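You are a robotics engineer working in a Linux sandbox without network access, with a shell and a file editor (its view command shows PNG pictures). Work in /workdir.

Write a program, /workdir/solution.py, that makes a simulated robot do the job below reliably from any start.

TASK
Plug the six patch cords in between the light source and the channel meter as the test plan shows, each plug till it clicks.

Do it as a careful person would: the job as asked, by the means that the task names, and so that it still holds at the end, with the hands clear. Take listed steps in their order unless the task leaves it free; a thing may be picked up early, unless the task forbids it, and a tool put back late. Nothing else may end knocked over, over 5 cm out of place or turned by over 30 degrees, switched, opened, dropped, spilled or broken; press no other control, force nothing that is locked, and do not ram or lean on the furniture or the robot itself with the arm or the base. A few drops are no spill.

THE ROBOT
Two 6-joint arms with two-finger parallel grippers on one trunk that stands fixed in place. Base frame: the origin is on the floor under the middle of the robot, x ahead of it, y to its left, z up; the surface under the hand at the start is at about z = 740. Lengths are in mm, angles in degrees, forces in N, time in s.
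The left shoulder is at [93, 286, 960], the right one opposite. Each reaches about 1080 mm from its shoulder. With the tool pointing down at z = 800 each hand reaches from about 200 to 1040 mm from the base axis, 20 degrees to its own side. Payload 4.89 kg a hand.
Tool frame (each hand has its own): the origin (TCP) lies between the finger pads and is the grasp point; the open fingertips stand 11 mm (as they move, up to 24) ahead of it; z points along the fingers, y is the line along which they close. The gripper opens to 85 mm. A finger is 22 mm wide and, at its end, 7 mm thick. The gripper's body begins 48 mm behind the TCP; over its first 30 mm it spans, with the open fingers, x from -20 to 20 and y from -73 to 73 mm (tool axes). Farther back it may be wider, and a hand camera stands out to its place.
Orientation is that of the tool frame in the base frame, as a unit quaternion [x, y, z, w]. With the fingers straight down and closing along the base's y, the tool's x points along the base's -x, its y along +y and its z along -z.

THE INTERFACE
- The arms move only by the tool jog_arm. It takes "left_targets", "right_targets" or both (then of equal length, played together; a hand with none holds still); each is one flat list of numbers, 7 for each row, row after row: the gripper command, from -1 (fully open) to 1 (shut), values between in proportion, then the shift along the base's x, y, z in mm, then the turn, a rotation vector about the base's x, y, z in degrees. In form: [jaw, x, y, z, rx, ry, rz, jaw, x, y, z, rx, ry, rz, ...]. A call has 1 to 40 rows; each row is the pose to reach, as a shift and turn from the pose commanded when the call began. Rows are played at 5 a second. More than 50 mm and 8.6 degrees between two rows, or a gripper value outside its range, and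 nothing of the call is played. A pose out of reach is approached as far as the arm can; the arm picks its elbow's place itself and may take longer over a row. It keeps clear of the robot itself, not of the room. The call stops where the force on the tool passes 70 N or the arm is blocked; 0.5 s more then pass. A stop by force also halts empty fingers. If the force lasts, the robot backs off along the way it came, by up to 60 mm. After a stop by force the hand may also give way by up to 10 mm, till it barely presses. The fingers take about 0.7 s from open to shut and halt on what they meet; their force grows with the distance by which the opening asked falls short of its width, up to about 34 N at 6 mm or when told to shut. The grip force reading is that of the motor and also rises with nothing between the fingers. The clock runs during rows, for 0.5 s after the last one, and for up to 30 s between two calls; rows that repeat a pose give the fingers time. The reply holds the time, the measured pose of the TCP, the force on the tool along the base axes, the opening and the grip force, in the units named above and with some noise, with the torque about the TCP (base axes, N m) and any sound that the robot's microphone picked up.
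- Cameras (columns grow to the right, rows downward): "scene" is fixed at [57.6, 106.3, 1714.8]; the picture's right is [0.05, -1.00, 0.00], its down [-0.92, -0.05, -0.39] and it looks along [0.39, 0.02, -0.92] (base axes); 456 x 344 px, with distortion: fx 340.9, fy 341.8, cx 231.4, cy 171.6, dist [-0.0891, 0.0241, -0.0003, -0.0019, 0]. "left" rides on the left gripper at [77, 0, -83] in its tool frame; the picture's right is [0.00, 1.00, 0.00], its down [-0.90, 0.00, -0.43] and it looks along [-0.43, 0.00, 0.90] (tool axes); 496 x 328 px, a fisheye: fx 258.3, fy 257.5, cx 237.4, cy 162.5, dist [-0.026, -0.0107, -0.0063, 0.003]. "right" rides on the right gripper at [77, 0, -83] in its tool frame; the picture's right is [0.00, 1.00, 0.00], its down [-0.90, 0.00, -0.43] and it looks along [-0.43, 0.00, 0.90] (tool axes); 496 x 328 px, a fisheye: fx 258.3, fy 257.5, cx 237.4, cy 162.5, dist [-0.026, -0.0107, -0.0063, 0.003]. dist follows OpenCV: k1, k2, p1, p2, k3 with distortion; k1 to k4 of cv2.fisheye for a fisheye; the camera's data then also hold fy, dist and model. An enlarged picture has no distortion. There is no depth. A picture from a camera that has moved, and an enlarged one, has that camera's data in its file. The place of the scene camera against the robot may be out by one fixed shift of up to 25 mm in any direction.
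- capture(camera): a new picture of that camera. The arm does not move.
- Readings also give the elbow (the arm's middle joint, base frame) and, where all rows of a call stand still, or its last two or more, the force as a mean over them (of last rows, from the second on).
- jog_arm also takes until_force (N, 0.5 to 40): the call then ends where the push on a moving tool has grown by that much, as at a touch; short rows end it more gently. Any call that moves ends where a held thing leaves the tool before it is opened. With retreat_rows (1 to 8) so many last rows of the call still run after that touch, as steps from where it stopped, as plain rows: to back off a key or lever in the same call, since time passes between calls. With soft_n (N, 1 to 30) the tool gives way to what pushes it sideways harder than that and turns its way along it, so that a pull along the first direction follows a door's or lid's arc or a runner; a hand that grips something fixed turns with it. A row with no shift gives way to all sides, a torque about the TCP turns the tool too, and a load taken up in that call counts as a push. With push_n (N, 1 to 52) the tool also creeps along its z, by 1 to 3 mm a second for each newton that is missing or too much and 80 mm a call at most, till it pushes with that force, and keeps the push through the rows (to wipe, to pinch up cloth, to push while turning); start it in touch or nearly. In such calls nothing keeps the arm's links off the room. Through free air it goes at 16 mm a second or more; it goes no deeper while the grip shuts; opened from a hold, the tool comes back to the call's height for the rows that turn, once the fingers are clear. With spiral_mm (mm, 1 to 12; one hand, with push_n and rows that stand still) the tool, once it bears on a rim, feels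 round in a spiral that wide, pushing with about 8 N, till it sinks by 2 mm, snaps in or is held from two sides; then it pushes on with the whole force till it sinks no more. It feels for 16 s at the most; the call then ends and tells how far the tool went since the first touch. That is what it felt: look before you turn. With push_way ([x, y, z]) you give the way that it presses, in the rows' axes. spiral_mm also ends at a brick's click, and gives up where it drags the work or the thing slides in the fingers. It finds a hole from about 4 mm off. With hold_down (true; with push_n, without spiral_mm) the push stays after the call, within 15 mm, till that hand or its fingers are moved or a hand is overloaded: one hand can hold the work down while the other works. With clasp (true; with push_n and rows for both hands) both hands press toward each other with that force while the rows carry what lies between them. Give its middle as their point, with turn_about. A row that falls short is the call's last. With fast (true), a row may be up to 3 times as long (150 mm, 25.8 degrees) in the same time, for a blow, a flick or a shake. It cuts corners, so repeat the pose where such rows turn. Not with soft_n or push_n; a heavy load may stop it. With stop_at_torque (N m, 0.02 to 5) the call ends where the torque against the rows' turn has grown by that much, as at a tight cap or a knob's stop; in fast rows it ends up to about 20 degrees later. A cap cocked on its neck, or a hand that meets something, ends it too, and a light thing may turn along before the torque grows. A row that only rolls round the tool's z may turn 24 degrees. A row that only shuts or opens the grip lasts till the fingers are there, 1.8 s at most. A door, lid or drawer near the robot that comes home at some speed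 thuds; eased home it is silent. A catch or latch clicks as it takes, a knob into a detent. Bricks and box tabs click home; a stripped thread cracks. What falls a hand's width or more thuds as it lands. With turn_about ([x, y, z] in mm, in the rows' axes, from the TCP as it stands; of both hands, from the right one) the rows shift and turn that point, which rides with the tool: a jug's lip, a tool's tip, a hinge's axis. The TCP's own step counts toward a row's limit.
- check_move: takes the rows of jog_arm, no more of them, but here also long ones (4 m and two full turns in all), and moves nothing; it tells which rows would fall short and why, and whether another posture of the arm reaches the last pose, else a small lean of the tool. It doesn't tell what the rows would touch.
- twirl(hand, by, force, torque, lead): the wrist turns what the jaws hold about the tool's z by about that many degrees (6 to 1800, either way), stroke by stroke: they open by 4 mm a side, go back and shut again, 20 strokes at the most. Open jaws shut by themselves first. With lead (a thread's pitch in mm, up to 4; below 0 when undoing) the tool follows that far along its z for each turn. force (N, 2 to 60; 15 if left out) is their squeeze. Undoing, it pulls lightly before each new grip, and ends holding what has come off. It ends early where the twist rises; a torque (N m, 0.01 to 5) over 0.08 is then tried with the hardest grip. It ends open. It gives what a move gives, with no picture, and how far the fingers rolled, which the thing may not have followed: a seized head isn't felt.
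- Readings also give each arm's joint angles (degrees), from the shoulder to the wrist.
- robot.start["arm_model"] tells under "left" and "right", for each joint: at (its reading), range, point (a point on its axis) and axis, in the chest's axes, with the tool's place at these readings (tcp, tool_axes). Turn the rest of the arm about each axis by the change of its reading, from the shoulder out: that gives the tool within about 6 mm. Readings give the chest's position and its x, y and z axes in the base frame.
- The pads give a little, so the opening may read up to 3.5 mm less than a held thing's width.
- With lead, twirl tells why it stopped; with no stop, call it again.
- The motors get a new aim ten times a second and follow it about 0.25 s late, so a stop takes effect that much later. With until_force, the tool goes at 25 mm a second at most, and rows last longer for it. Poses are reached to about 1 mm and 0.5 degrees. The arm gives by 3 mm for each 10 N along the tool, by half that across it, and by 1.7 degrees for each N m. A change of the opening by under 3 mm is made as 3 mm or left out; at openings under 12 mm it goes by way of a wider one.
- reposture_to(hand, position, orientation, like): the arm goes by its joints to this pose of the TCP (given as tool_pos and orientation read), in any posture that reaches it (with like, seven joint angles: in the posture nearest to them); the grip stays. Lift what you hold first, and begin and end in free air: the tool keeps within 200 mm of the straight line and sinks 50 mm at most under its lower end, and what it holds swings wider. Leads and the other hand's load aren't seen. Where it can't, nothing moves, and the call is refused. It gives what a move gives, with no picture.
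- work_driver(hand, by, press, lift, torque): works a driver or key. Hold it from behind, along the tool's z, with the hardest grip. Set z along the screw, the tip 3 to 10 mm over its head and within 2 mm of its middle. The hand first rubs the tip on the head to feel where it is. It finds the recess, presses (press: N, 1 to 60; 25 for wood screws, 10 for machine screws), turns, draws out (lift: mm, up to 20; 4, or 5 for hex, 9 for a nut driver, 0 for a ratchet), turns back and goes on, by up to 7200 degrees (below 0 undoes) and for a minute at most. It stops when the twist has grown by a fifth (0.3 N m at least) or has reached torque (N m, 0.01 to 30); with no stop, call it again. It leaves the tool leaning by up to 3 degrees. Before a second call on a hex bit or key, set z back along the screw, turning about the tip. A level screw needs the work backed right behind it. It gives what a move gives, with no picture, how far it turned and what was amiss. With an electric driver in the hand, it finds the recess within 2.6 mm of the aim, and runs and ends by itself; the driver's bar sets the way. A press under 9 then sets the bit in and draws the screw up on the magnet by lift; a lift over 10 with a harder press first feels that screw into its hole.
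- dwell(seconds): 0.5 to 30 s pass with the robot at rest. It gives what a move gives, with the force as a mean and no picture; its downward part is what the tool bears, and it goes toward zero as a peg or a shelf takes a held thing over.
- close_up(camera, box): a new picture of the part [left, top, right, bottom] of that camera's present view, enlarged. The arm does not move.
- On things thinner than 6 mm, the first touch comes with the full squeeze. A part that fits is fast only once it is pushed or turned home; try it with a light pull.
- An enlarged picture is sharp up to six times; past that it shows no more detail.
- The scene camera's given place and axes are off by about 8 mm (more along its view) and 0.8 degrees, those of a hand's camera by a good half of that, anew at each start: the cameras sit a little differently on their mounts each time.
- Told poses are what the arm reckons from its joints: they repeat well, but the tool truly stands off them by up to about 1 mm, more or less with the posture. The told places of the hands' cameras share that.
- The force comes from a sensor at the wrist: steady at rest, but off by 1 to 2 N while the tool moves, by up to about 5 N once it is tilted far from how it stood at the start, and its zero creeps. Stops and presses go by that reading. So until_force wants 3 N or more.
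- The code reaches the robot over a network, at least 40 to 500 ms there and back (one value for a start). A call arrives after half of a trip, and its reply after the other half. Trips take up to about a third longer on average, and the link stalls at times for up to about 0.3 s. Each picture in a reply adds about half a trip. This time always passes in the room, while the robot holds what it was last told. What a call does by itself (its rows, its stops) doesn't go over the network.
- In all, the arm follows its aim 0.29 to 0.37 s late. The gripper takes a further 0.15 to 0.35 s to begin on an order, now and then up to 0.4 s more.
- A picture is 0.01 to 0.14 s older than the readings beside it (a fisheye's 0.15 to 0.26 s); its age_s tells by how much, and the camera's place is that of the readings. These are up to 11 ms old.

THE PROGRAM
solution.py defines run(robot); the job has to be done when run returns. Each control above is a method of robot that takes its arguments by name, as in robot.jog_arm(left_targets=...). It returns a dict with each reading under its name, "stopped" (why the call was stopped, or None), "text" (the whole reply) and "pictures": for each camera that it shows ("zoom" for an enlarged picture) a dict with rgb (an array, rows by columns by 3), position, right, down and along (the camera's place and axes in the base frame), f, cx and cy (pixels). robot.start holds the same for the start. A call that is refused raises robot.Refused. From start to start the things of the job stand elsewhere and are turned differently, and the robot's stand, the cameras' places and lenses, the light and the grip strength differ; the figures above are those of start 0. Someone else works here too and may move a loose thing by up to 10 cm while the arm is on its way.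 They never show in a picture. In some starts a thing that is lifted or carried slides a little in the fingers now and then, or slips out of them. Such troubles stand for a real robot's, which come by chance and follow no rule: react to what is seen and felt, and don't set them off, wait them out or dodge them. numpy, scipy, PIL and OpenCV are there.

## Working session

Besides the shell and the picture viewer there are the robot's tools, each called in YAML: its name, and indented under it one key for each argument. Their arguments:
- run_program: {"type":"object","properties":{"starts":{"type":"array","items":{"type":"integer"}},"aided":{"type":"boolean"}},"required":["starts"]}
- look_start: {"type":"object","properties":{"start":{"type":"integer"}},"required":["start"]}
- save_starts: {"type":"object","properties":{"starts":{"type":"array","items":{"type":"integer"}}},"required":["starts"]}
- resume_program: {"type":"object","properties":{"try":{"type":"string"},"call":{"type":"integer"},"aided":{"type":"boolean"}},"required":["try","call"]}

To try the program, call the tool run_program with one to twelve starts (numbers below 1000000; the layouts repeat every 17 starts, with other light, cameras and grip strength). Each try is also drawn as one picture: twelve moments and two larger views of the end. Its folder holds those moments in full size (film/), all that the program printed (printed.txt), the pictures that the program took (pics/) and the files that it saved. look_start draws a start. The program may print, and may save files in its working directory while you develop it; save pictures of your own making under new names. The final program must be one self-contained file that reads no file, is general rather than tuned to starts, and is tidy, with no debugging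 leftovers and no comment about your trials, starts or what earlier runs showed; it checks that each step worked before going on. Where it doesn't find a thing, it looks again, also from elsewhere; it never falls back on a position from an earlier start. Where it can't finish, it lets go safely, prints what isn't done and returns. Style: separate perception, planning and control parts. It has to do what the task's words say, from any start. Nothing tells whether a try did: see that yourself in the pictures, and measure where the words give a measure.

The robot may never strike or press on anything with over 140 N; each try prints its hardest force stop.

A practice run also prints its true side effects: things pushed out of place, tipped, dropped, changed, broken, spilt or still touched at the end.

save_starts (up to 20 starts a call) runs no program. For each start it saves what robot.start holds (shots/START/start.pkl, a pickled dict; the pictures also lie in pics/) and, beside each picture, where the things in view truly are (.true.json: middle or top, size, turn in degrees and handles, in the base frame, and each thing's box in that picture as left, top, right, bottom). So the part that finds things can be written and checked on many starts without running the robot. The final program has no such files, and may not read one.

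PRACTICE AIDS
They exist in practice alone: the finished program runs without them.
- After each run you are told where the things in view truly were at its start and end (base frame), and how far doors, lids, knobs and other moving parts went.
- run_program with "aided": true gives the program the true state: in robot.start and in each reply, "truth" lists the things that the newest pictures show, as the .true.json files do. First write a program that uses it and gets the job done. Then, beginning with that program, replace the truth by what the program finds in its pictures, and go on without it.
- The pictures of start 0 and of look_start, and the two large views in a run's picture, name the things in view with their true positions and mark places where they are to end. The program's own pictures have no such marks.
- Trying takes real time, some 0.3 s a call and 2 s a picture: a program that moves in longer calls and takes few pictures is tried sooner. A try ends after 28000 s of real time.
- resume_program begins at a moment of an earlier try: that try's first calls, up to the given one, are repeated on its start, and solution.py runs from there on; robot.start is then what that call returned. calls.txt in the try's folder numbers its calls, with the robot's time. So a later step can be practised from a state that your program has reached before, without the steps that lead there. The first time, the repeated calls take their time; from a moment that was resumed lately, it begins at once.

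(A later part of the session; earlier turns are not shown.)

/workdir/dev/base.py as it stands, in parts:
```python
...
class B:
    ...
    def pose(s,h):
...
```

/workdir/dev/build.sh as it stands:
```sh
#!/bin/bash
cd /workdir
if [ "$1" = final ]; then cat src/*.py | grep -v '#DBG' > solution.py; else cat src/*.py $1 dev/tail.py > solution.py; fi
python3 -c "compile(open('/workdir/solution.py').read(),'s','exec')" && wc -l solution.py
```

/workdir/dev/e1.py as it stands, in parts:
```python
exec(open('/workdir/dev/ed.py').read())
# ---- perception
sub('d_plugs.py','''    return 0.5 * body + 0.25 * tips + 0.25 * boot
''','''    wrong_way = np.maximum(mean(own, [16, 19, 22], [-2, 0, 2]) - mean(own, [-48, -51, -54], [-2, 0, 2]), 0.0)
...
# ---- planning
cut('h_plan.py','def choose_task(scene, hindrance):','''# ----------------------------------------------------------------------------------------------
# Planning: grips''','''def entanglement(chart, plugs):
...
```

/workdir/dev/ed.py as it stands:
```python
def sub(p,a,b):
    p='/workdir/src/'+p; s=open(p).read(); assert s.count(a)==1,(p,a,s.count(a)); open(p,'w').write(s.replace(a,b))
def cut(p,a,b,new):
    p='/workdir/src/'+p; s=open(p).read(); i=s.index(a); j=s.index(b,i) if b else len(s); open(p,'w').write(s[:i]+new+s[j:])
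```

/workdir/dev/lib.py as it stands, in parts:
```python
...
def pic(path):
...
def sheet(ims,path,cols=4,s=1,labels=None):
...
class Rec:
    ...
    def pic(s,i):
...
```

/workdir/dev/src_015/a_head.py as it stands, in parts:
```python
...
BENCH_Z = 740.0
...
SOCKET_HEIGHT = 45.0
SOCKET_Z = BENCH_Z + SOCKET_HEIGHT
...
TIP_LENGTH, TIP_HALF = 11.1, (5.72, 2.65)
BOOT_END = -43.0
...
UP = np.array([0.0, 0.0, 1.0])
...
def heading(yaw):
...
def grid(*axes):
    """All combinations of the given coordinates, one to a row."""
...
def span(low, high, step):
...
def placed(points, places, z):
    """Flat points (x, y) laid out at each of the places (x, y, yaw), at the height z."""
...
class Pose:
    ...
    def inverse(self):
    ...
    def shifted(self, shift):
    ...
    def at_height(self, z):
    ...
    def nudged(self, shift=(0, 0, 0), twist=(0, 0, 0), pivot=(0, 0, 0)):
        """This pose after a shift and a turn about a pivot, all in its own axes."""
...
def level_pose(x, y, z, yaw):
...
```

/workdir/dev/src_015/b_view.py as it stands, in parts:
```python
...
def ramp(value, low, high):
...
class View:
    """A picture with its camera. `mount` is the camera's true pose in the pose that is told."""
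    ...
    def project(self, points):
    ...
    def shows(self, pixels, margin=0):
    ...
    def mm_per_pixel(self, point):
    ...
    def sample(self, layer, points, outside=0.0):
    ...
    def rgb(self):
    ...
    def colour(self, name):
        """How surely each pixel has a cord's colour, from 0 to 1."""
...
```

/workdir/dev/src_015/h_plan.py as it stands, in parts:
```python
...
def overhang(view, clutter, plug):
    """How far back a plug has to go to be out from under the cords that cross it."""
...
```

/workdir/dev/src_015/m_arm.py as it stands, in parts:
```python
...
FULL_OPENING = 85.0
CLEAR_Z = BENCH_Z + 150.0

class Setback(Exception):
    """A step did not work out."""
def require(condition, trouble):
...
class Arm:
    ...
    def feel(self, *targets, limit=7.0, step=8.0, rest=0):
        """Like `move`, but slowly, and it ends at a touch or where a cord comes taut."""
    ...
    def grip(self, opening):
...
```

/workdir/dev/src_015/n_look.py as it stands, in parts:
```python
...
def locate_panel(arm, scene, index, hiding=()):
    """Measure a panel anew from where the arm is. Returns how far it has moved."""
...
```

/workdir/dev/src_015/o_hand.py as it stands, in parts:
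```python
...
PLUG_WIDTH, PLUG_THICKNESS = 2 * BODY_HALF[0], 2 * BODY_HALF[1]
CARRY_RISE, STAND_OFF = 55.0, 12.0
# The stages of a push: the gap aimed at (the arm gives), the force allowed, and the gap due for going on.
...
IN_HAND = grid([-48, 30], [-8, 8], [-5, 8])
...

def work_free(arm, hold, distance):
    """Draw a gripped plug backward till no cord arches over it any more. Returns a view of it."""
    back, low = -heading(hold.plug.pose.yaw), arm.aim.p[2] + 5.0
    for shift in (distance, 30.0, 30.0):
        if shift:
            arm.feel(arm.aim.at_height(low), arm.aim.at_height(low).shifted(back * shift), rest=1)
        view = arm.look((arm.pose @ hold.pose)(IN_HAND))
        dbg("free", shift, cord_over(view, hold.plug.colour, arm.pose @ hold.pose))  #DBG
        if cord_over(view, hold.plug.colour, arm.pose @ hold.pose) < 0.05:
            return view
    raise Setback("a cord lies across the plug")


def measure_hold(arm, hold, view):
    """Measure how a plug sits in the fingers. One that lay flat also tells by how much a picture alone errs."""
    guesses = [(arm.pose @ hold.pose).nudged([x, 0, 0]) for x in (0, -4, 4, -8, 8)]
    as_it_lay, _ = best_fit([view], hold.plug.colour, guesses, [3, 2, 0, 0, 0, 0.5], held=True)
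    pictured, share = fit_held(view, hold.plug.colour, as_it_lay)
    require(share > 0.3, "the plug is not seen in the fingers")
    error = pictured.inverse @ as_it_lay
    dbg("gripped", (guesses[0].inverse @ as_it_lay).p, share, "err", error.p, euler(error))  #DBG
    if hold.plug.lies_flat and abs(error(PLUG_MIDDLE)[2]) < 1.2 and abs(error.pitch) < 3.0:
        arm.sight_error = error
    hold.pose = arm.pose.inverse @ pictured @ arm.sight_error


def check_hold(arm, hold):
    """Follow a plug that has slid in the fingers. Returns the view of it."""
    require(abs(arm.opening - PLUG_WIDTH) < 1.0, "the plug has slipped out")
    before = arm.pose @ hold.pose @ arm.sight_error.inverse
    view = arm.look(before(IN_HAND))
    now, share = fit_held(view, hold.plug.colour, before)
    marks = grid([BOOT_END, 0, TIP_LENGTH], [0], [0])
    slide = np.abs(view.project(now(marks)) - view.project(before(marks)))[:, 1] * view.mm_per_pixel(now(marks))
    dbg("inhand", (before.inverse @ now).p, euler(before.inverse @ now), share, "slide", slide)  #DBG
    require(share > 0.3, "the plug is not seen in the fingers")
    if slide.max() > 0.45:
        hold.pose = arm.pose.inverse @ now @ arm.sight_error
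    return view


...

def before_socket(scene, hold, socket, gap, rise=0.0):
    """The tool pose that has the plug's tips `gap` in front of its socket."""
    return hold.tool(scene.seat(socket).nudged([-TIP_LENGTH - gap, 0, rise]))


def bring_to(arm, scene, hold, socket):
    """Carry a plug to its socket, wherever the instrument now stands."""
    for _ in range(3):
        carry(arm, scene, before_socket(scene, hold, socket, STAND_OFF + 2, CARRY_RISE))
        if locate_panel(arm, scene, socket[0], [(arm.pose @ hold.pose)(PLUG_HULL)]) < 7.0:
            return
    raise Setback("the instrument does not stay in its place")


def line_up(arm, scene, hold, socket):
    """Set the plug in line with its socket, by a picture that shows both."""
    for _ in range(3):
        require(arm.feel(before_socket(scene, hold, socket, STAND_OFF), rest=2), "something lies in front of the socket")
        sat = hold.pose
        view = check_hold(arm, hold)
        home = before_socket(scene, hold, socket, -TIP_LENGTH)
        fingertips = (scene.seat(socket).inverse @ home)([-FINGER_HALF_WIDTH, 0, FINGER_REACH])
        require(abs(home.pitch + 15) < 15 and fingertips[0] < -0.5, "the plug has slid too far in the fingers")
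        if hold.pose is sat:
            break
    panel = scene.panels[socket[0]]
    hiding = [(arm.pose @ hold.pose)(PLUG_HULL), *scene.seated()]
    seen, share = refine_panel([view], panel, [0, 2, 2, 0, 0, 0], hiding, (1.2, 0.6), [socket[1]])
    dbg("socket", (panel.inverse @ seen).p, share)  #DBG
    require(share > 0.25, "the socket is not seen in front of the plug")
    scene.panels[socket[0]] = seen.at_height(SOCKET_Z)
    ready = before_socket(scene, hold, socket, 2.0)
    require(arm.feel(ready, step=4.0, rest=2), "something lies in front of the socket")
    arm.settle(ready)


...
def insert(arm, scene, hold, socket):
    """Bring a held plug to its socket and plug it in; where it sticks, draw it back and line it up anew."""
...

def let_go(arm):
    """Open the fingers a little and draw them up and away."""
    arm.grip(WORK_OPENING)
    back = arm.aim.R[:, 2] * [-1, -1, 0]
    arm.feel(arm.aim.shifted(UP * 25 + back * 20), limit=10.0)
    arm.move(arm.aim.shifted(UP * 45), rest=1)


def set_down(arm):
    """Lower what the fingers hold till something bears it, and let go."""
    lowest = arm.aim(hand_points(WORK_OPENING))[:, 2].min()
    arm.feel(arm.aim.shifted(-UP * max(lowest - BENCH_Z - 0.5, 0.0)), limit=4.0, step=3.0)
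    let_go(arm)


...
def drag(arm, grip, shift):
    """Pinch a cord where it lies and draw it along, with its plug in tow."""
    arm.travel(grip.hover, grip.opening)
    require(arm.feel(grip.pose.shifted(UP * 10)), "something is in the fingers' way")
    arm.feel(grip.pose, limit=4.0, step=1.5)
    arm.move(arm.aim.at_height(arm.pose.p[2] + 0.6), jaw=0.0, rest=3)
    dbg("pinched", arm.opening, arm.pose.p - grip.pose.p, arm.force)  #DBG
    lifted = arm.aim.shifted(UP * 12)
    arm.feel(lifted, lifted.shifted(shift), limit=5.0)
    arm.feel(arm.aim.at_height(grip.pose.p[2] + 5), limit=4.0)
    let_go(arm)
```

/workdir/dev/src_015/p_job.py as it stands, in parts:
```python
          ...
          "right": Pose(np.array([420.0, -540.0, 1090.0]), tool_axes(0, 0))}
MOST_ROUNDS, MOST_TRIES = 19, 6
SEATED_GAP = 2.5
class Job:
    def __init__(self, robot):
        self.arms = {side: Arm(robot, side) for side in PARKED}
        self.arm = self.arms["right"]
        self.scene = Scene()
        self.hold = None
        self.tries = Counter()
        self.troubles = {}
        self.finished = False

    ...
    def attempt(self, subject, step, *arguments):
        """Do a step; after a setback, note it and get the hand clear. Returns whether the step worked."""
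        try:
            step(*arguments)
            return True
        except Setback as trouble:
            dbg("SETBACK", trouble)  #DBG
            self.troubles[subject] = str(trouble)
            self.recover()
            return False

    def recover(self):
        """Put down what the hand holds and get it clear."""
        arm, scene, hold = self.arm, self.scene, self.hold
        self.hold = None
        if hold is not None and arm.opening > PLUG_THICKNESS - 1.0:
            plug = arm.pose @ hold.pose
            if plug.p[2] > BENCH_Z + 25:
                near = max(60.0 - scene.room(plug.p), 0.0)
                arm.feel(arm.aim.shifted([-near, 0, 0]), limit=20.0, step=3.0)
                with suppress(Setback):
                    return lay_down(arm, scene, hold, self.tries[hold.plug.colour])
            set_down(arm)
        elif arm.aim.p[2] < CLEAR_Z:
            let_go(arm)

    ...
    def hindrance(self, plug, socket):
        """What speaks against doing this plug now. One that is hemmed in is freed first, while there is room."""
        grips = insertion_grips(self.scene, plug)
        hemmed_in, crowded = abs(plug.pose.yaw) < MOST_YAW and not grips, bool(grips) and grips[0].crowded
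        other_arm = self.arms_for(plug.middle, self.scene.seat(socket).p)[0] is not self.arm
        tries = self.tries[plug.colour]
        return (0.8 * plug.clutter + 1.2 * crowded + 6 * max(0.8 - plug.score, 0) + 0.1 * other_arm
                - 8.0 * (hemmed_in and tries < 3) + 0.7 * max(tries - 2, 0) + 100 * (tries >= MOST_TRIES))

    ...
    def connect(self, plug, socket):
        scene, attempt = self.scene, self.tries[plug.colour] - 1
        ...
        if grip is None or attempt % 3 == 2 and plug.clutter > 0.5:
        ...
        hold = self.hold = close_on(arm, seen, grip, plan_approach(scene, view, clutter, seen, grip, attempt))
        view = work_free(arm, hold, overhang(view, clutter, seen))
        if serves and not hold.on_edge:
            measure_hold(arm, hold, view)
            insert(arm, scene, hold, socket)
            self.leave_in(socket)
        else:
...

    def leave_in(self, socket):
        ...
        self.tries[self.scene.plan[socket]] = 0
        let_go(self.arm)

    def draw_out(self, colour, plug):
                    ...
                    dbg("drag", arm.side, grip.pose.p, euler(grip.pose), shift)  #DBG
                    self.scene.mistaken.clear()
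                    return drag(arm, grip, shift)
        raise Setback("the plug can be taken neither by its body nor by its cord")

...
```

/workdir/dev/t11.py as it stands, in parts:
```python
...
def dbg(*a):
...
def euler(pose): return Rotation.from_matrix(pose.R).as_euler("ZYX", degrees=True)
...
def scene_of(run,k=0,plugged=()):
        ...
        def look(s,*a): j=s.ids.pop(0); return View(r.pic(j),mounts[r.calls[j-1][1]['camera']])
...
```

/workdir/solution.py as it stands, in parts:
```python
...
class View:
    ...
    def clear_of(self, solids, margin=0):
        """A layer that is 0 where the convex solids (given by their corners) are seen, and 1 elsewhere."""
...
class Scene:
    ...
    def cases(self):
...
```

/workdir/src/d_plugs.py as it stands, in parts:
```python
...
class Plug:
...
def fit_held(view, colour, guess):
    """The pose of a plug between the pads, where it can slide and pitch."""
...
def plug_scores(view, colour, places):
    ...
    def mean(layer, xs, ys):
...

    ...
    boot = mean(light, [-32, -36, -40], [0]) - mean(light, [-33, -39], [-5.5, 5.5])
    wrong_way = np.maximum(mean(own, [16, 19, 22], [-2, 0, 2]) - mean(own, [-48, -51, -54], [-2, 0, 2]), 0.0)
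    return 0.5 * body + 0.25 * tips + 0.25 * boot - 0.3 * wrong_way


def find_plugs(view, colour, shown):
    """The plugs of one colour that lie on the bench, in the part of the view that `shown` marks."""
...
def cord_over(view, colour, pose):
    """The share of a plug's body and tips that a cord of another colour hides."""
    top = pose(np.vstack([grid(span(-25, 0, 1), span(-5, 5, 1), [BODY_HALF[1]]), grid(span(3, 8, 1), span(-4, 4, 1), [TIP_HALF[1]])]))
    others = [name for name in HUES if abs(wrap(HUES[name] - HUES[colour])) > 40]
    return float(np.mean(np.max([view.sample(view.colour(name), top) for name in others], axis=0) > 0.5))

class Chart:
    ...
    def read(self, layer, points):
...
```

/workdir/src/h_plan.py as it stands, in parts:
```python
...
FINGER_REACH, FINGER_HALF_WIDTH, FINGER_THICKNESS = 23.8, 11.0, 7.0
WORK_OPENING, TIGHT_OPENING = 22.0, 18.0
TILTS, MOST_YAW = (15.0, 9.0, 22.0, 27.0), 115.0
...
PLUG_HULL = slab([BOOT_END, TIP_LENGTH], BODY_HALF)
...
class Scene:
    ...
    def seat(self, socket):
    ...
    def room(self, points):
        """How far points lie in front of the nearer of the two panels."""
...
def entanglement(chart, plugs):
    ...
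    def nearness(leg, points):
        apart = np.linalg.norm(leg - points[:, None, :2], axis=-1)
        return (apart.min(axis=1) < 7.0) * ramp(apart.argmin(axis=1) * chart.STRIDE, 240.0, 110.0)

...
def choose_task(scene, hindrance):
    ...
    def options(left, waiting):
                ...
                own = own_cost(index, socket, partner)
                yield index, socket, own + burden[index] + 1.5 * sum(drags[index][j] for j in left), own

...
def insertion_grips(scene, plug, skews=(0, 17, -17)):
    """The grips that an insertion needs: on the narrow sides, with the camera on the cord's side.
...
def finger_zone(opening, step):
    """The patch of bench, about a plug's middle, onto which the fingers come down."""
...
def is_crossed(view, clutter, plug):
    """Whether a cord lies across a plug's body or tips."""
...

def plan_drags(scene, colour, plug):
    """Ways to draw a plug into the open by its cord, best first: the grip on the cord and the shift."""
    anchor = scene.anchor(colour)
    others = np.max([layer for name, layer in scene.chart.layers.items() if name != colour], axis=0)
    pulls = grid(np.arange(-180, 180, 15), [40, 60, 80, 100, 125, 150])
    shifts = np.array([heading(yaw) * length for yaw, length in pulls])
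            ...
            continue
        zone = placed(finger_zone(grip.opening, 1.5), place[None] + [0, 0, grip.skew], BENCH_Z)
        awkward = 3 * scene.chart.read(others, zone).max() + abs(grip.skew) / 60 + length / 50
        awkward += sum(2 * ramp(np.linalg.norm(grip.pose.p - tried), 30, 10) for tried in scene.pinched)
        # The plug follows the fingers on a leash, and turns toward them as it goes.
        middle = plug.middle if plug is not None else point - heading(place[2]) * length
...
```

```bash
cd /workdir && cat > dev/e2.py <<'E'
exec(open('/workdir/dev/ed.py').read())
sub('h_plan.py','ramp(apart.argmin(axis=1) * chart.STRIDE, 240.0, 110.0)','ramp(apart.argmin(axis=1) * chart.STRIDE, 250.0, 50.0)')
sub('h_plan.py','1.5 * sum(drags[index][j] for j in left)','2.5 * sum(drags[index][j] for j in left)')
cut('h_plan.py','        zone = placed(finger_zone(grip.opening, 1.5), place[None]','        # The plug follows','''        awkward = 3 * stray_strands(scene, colour, place, grip) + abs(grip.skew) / 60 + length / 50
        awkward += sum(2 * ramp(np.linalg.norm(grip.pose.p - tried), 30, 10) for tried in scene.pinched)
''')
sub('h_plan.py','''    others = np.max([layer for name, layer in scene.chart.layers.items() if name != colour], axis=0)
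    pulls''','''    pulls''')
sub('h_plan.py','''def plan_drags(''','''def stray_strands(scene, colour, place, grip):
    """From 0 to 1: how surely a pinch takes in more than the one strand. Cords arch high behind plugged ends."""
    zone = placed(finger_zone(grip.opening, 1.5), place[None] + [0, 0, grip.skew], BENCH_Z)[0]
    aside = np.abs(level_pose(*place[:2], BENCH_Z, place[2]).inverse(zone)[:, 1]) > 8.0
    seen = [scene.chart.read(layer, zone[aside] if name == colour else zone).max() for name, layer in scene.chart.layers.items()]
    arches = [scene.seat(socket)(grid(span(-115, -40, 5), [0], [-SOCKET_HEIGHT])) for socket in scene.plugged]
    return max(seen + [ramp(np.linalg.norm(arch[:, None] - zone, axis=-1).min(), 10, 2) for arch in arches])


def plan_drags(''')
# ---- control
sub('o_hand.py','CARRY_RISE, STAND_OFF = 55.0, 12.0','CARRY_RISE, LANE, STAND_OFF = 55.0, 70.0, 12.0')
cut('o_hand.py','def work_free(','def measure_hold(','''def work_free(arm, hold, crossed):
    """Draw a gripped plug back till its tips are out from under other cords. Returns a clear view of it, or None."""
    back, low = -heading((arm.pose @ hold.pose).yaw), arm.aim.p[2] + 5.0
    for shift in (24.0, 14.0) if crossed else (0.0, 24.0):
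        if shift:
            arm.feel(arm.aim.at_height(low), arm.aim.at_height(low).shifted(back * shift), limit=5.0, rest=1)
        view = arm.look((arm.pose @ hold.pose)(IN_HAND))
        dbg("free", shift, cord_over(view, hold.plug.colour, arm.pose @ hold.pose))  #DBG
        if not cord_over(view, hold.plug.colour, arm.pose @ hold.pose):
            return view
    return None


def shed_cords(arm):
    """Tip the held plug nose down and then tail down, so that cords which hang on it slide off."""
    dbg("shed")  #DBG
    level = arm.aim
    for twist in (45.0, -50.0):
        arm.feel(level.nudged(twist=[0, twist, 0], pivot=[0, 0, FINGER_REACH]), rest=3)
    arm.feel(level, rest=1)


''')
cut('o_hand.py','def check_hold(','def before_socket(','''def check_hold(arm, hold, view):
    """Follow a plug that has slid in the fingers. Returns whether it had."""
    before = arm.pose @ hold.pose @ arm.sight_error.inverse
    now, share = fit_held(view, hold.plug.colour, before)
    marks = grid([BOOT_END, 0, TIP_LENGTH], [0], [0])
    slide = np.abs(view.project(now(marks)) - view.project(before(marks)))[:, 1] * view.mm_per_pixel(now(marks))
    dbg("inhand", (before.inverse @ now).p, euler(before.inverse @ now), share, "slide", slide)  #DBG
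    require(share > 0.3, "the plug is not seen in the fingers")
    if slide.max() > 0.45:
        hold.pose = arm.pose.inverse @ now @ arm.sight_error
    return slide.max() > 0.45


def carry(arm, scene, target, shed=False):
    """Carry a plug over the cords to a tool pose, by a lane before the panels where cords on its tail have slack."""
    z = max(target.p[2], SOCKET_Z + 60.0)
    risen = arm.aim.at_height(max(arm.aim.p[2] + 12.0, SOCKET_Z + 22.0))
    lane = risen.shifted([scene.room(risen.p) - LANE, 0, 0]).at_height(z)
    onward = [target.shifted([min(scene.room(target.p) - LANE, 0.0), 0, 0]).at_height(z), target.at_height(z), target]
    done = arm.feel(risen, lane, *([] if shed else onward), step=12.0, rest=1) and not shed
    if not done and arm.opening > PLUG_THICKNESS - 1.0:
        dbg("held back", arm.pose.p, arm.force, arm.sounds)  #DBG
        arm.feel(lane, step=12.0)
        shed_cords(arm)
        done = arm.feel(*onward, limit=8.0, step=12.0, rest=1)
    dbg("carried", arm.opening, arm.force, arm.sounds, arm.stopped)  #DBG
    require(arm.opening > PLUG_THICKNESS - 1.0, "the plug has slipped out")
    require(done, "the cord holds the plug back")


''')
cut('o_hand.py','def bring_to(','    panel = scene.panels[socket[0]]','''def bring_to(arm, scene, hold, socket, shed=False):
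    """Carry a plug to just before its socket, wherever the instrument now stands. Returns a view of both."""
    for attempt in range(3):
        carry(arm, scene, before_socket(scene, hold, socket, STAND_OFF + 2, CARRY_RISE), shed and not attempt)
        if locate_panel(arm, scene, socket[0], [(arm.pose @ hold.pose)(PLUG_HULL)]) < 7.0:
            return stand_before(arm, scene, hold, socket)
    raise Setback("the instrument does not stay in its place")


def stand_before(arm, scene, hold, socket):
    require(arm.feel(before_socket(scene, hold, socket, STAND_OFF), rest=2), "something lies in front of the socket")
    require(abs(arm.opening - PLUG_WIDTH) < 1.0, "the plug has slipped out")
    return arm.look((arm.pose @ hold.pose)(IN_HAND))


def line_up(arm, scene, hold, socket, view):
    """Set the plug in line with its socket, by a picture that shows both."""
    for _ in range(3):
        slid = check_hold(arm, hold, view)
        home = before_socket(scene, hold, socket, -TIP_LENGTH)
        fingertips = (scene.seat(socket).inverse @ home)([-FINGER_HALF_WIDTH, 0, FINGER_REACH])
        require(abs(home.pitch + 17) < 17 and fingertips[0] < -0.5, "the plug has slid too far in the fingers")
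        if not slid:
            break
        view = stand_before(arm, scene, hold, socket)
''')
sub('o_hand.py','''        bring_to(arm, scene, hold, socket)
        line_up(arm, scene, hold, socket)
''','''        view = bring_to(arm, scene, hold, socket)
        if cord_over(view, hold.plug.colour, arm.pose @ hold.pose):
            view = bring_to(arm, scene, hold, socket, shed=True)
        line_up(arm, scene, hold, socket, view)
''')
cut('o_hand.py','def let_go(','def set_down(','''def let_go(arm, height=LIFTED_CORD_Z):
    """Open the fingers a little and draw them up. Where a cord hangs on them, they yield to its pull and try again."""
    arm.grip(WORK_OPENING)
    idle, back = arm.force, arm.aim.R[:, 2] * [-1, -1, 0]
    arm.feel(arm.aim.shifted(UP * 25 + back * 20), limit=10.0)
    for _ in range(4):
        if arm.feel(arm.aim.at_height(height), limit=5.0, step=15.0, rest=1):
            return
        pull = (arm.force - idle) * [1, 1, 0]
        dbg("hooked", arm.pose.p, arm.force - idle)  #DBG
        arm.feel(arm.aim.shifted(30 * pull / max(np.linalg.norm(pull), 1.0) - UP * 10))


''')
sub('m_arm.py','CLEAR_Z = BENCH_Z + 150.0','CLEAR_Z, LIFTED_CORD_Z = BENCH_Z + 150.0, BENCH_Z + 230.0')
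sub('o_hand.py','''    dbg("pinched"''','''    dbg("pinched"''')
sub('d_plugs.py','''    """The share of a plug's body and tips that a cord of another colour hides."""''','''    """Whether a cord of another colour hides a part of a plug's body or tips."""''')
sub('d_plugs.py','''    return float(np.mean(np.max([view.sample(view.colour(name), top) for name in others], axis=0) > 0.5))''','''    return bool(np.mean(np.max([view.sample(view.colour(name), top) for name in others], axis=0) > 0.5) > 0.05)''')
sub('p_job.py','''        view = work_free(arm, hold, overhang(view, clutter, seen))
        if serves and not hold.on_edge:
            measure_hold(arm, hold, view)
''','''        view = work_free(arm, hold, is_crossed(view, clutter, seen))
        if serves and not hold.on_edge:
            if view is not None:
                measure_hold(arm, hold, view)
''')
sub('p_job.py','''        let_go(self.arm)
''','''        self.scene.pinched.clear()
        let_go(self.arm, CLEAR_Z)
''')
sub('p_job.py','''                    self.scene.mistaken.clear()
''','''                    self.scene.mistaken.clear()
                    self.scene.pinched.append(grip.pose.p)
''')
sub('p_job.py','''        return (0.8 * plug.clutter + 1.2 * crowded''','''        return (1.2 * crowded''')
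sub('p_job.py','''        grips = insertion_grips(self.scene, plug)
        hemmed_in, crowded = abs(plug.pose.yaw) < MOST_YAW and not grips, bool(grips) and grips[0].crowded
''','''        grips = insertion_grips(self.scene, plug)
        hemmed_in = abs(plug.pose.yaw) < MOST_YAW and not (grips and grips[0].skew == 0)
        crowded = bool(grips) and grips[0].crowded
''')
sub('p_job.py','MOST_ROUNDS, MOST_TRIES = 19, 6','MOST_ROUNDS, MOST_TRIES = 22, 6')
sub('p_job.py','''        except Setback as trouble:''','''        except (Setback, self.robot.Refused) as trouble:''')
sub('p_job.py','''        self.arms = {side''','''        self.robot = robot
        self.arms = {side''')
sub('p_job.py','''        elif arm.aim.p[2] < CLEAR_Z:''','''        elif arm.aim.p[2] < CLEAR_Z or hold is not None:''')
E
python3 dev/e2.py && cat > dev/t16.py <<'E'
import sys; sys.path.insert(0,'/workdir/dev')
__name__='x'
exec(open('/workdir/dev/t11.py').read())
for run,k,pl in [('015_start13',2,[(0,0),(0,4)]),('015_start13',3,[(0,0),(0,4)]),('015_start13',4,[(0,0),(0,4)]),('015_start26',0,[]),('015_start27',0,[]),('015_start27',1,[]),('015_start26',5,[(0,3),(1,2),(0,2),(0,5)]),('015_start27',9,[])]:
    r,m,sc=scene_of(run,k,pl)
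    for p in sc.loose:
        g=insertion_grips(sc,p)
        if not g or g[0].skew or p.colour=='orange':
            t=time.time(); d=plan_drags(sc,p.colour,p)
            print(run,k,p.colour,p.middle,round(p.pose.yaw),round(p.score,2),[(x.skew,round(x.pose.pitch),x.opening) for x in g[:1]],[(x.pose.p[:2],x.skew,round(x.pose.pitch),s[:2]) for x,s in d[:2]],round(time.time()-t,1))
E
python3 dev/t16.py
```

```text
015_start13 2 orange [503.33 361.15 745.5 ] 30 1.0 [(0, -15, np.float64(22.0))] [(array([413.82, 309.77]), 0, 0, array([-40.,  -0.])), (array([481.68, 348.65]), 0, 0, array([-57.96,  15.53]))] 0.7
015_start13 2 orange [530.94 319.09 745.5 ] 30 0.98 [(0, -15, np.float64(22.0))] [(array([407.  , 250.69]), 0, 0, array([-40.,  -0.])), (array([402.15, 247.16]), 0, 0, array([-40.,  -0.]))] 0.7
015_start13 2 aqua [550.96 155.38 745.5 ] -54 1.0 [] [(array([526.56, 194.  ]), 0, -25, array([-96.59,  25.88])), (array([531.51, 176.8 ]), 40, -12, array([-77.27, -20.71]))] 0.9
015_start13 3 orange [503.49 360.93 745.5 ] 30 1.0 [(0, -15, np.float64(22.0))] [(array([415.01, 309.97]), 0, 0, array([-38.64, -10.35])), (array([361.97, 282.24]), 0, 0, array([-38.64, -10.35]))] 0.7
015_start13 3 orange [527.77 316.31 745.5 ] 30 0.98 [(0, -15, np.float64(22.0))] [(array([406.69, 250.15]), 0, 0, array([-28.28, -28.28])), (array([411.54, 253.67]), 0, 0, array([-28.28, -28.28]))] 0.7
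015_start13 3 aqua [533.67 154.6  745.5 ] -70 1.0 [] [(array([521.33, 188.48]), 0, -25, array([-77.27,  20.71])), (array([461.62, 232.03]), 0, -25, array([-88.39, -88.39]))] 1.0
015_start13 4 orange [503.4  360.49 745.5 ] 30 1.0 [(0, -15, np.float64(22.0))] [(array([414.87, 309.5 ]), 0, 0, array([-38.64, -10.35])), (array([361.48, 282.3 ]), 0, 0, array([-38.64, -10.35]))] 0.7
015_start13 4 orange [530.56 319.47 745.5 ] 30 0.99 [(0, -15, np.float64(22.0))] [(array([411.19, 253.16]), 0, 0, array([-38.64,  10.35])), (array([406.33, 249.63]), 0, 0, array([-38.64,  10.35]))] 0.7
015_start13 4 aqua [536.36 158.91 745.5 ] -64 1.0 [] [(array([520.55, 191.32]), 0, -25, array([-77.27,  20.71])), (array([461.36, 235.22]), 0, 0, array([-106.07, -106.07]))] 0.9
015_start26 0 orange [599.18 295.68 745.5 ] 0 1.0 [] [(array([549.71, 302.79]), -40, -25, array([-144.89,  -38.82])), (array([535.79, 299.47]), -20, -25, array([-144.89,  -38.82]))] 0.7
015_start26 0 orange [599.94 342.96 745.5 ] 0 0.76 [(0, -15, np.float64(22.0))] [(array([574.94, 342.96]), 0, 0, array([-144.89,  -38.82])), (array([561.01, 344.21]), 0, 0, array([-144.89,  -38.82]))] 0.6
015_start27 0 orange [615.16 291.3  745.5 ] 8 1.0 [] [(array([543.82, 282.99]), 0, -25, array([-150.,   -0.])), (array([537.88, 282.16]), 0, -25, array([-150.,   -0.]))] 0.6
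015_start27 0 orange [613.47 340.8  745.5 ] -160 0.72 [] [(array([636.96, 349.35]), 0, 0, array([-144.89,  -38.82]))] 0.2
015_start27 1 orange [464.24 283.16 745.5 ] 2 1.0 [(0, -15, np.float64(22.0))] [(array([429.26, 280.01]), 0, 0, array([-28.28,  28.28])), (array([439.26, 282.29]), 0, 0, array([-28.28,  28.28]))] 0.7
015_start27 1 orange [609.86 345.27 745.5 ] 16 0.69 [(0, -9, np.float64(22.0))] [(array([570.23, 337.13]), 0, 0, array([-129.9,  -75. ])), (array([558.34, 335.67]), 0, 0, array([-129.9,  -75. ]))] 0.6
015_start26 5 orange [596.8  338.49 745.5 ] 36 0.86 [] [(array([513.78, 284.31]), -20, -25, array([-150.,   -0.])), (array([523.09, 295.18]), -40, -25, array([-144.89,  -38.82]))] 0.9
015_start27 9 orange [563.79 149.26 745.5 ] 0 0.79 [] [(array([528.79, 149.26]), 0, 0, array([-150.,   -0.])), (array([522.79, 149.26]), 0, 0, array([-150.,   -0.]))] 0.6
015_start27 9 orange [612.13 344.82 745.5 ] -158 0.72 [] [(array([635.31, 354.18]), 0, 0, array([-144.89,  -38.82]))] 0.1
015_start27 9 green [562.45  70.13 745.5 ] 0 0.63 [] [(array([510.09,  91.93]), 0, 0, array([-88.39, -88.39])), (array([504.12,  91.3 ]), 0, 0, array([-88.39, -88.39]))] 0.6
015_start27 9 aqua [566.42 245.95 745.5 ] -6 0.79 [] [(array([491.57, 201.14]), 0, 0, array([-125.,   -0.])), (array([487.87, 196.42]), 0, 0, array([-125.,   -0.]))] 0.7
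015_start27 9 aqua [563.27 226.57 745.5 ] -2 0.73 [] [(array([492.05, 201.79]), 0, 0, array([-125.,   -0.])), (array([488.69, 196.81]), 0, 0, array([-129.9,  -75. ]))] 0.7
015_start27 9 blue [563.1   31.99 745.5 ] 2 0.83 [] [(array([511.15,  55.43]), 0, 0, array([-96.59, -25.88])), (array([505.59,  57.68]), 0, 0, array([-96.59, -25.88]))] 0.6
015_start27 9 violet [ 521.33 -211.61  745.5 ] -6 0.76 [] [(array([ 481.81, -206.52]), 0, -12, array([-96.59,  25.88])), (array([ 480.9 , -205.68]), 0, 0, array([-96.59,  25.88]))] 0.7
015_start27 9 violet [ 520.42 -232.7   745.5 ] -10 0.64 [] [(array([ 471.1, -200.4]), 0, 0, array([-108.25,   62.5 ])), (array([ 472.31, -200.65]), 0, -12, array([-108.25,   62.5 ]))] 0.7
```

```bash
cd /workdir && cat > dev/t17.py <<'E'
import sys; sys.path.insert(0,'/workdir/dev')
__name__='x'
exec(open('/workdir/dev/t11.py').read())
ims=[];labs=[]
for run,k in [('015_start27',0),('015_start27',1),('015_start26',0),('015_start26',5)]:
    r,m,sc=scene_of(run,k); i=int([l for l in r.log if ' overview ' in l][k].split()[0])
    for j in (i-4,i):
        v=View(r.pic(j),m[r.calls[j-1][1]['camera']]); c=level_pose(595,335,745,0)
        if not v.shows(v.project(c.p),5): continue
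        P=c(grid(np.arange(60,-70,-.4),np.arange(45,-45,-.4),[0])).reshape(325,225,3)
        ims+=[np.stack([v.sample(v.rgb[...,q],P) for q in range(3)],-1),v.sample(v.colour('orange'),P),v.sample(v.light,P)]; labs+=[f'{run[-2:]} {j}','','']
sheet(ims,'/workdir/v/a.png',6,1,labs)
E
python3 dev/t17.py
```

```text
(no output)
```

View /workdir/v/a.png

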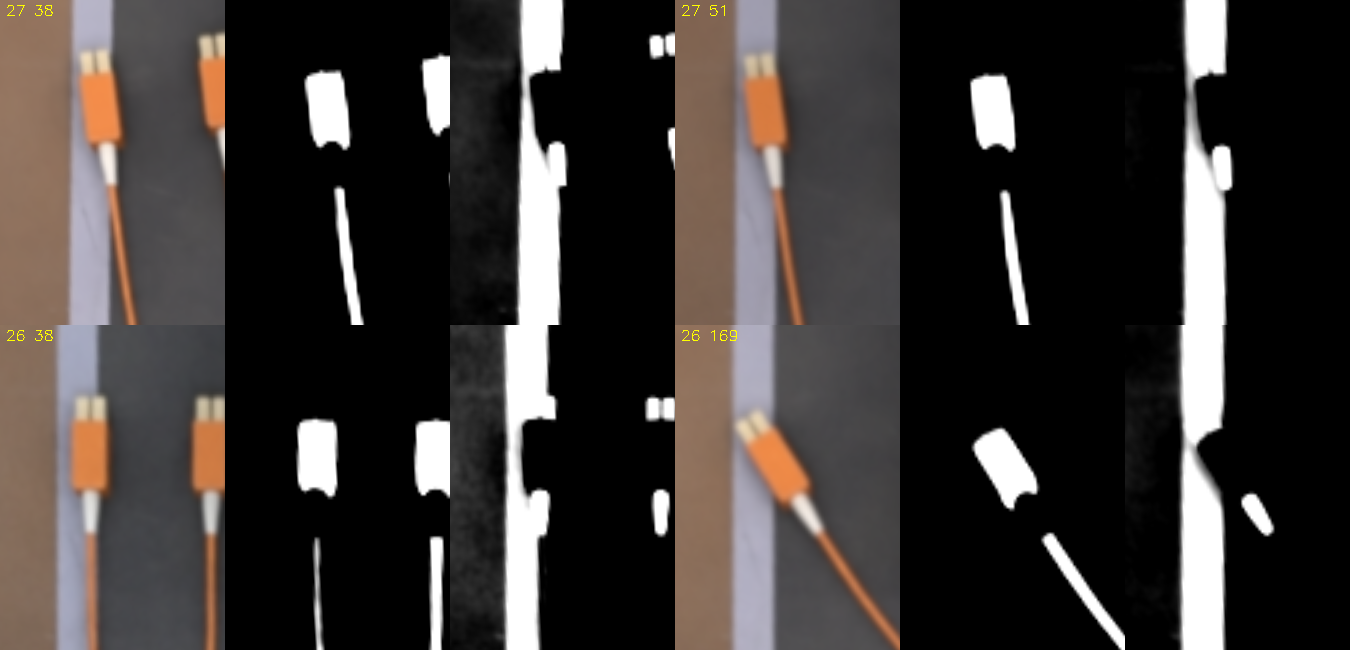

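```bash
cd /workdir && python3 - <<'E'
exec(open('/workdir/dev/ed.py').read())
cut('d_plugs.py','    wrong_way = ','def find_plugs','''    cord_ahead = mean(own, [17, 21], span(-7, 7, 2)) - mean(own, [-49, -53], span(-7, 7, 2))
    return 0.5 * body + 0.25 * tips + 0.25 * boot - np.clip(1.5 * cord_ahead, 0.0, 0.2)


''')
E
python3 dev/t16.py | grep "start2. . orange" | cut -c1-110; cat > dev/t18.py <<'E'
import sys; sys.path.insert(0,'/workdir/dev')
__name__='x'
exec(open('/workdir/dev/t11.py').read())
r,m,sc=scene_of('015_start26',5)
for i,(name,kw,rep,dt) in enumerate(r.calls,1):
    if 173<i<178 and name=='close_up':
        v=View(r.pic(i),m[kw['camera']]); print(i,[(p.middle,round(p.pose.yaw),round(p.score,2)) for p in find_plugs(v,'orange',v.clear_of(sc.cases(),2))])
E
python3 dev/t18.py; dev/build.sh; python3 -c "import ast;ast.parse(open('/workdir/solution.py').read())"
```

```text
015_start26 0 orange [599.18 295.68 745.5 ] 0 1.0 [] [(array([549.71, 302.79]), -40, -25, array([-144.89,  -38
015_start26 0 orange [599.94 342.96 745.5 ] 0 0.76 [(0, -15, np.float64(22.0))] [(array([574.94, 342.96]), 0, 
015_start27 0 orange [615.16 291.3  745.5 ] 8 1.0 [] [(array([543.82, 282.99]), 0, -25, array([-150.,   -0.]))
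015_start27 0 orange [611.77 340.   745.5 ] 12 0.68 [(-17, -15, np.float64(29.14))] [(array([566.54, 336.68]),
015_start27 1 orange [464.24 283.16 745.5 ] 2 1.0 [(0, -15, np.float64(22.0))] [(array([429.26, 280.01]), 0, 0
015_start27 1 orange [609.86 345.27 745.5 ] 16 0.69 [(0, -9, np.float64(22.0))] [(array([570.23, 337.13]), 0, 
015_start26 5 orange [596.8  338.49 745.5 ] 36 0.86 [] [(array([513.78, 284.31]), -20, -25, array([-150.,   -0
015_start27 9 orange [563.79 149.26 745.5 ] 0 0.79 [] [(array([517.73, 149.26]), 0, -25, array([-150.,   -0.])
015_start27 9 orange [565.34 170.65 745.5 ] 6 0.71 [] [(array([509.77, 150.06]), 0, 0, array([-150.,   -0.])),
176 [(array([596.47, 337.54, 745.5 ]), 36, 0.87)]
1838 solution.py
```

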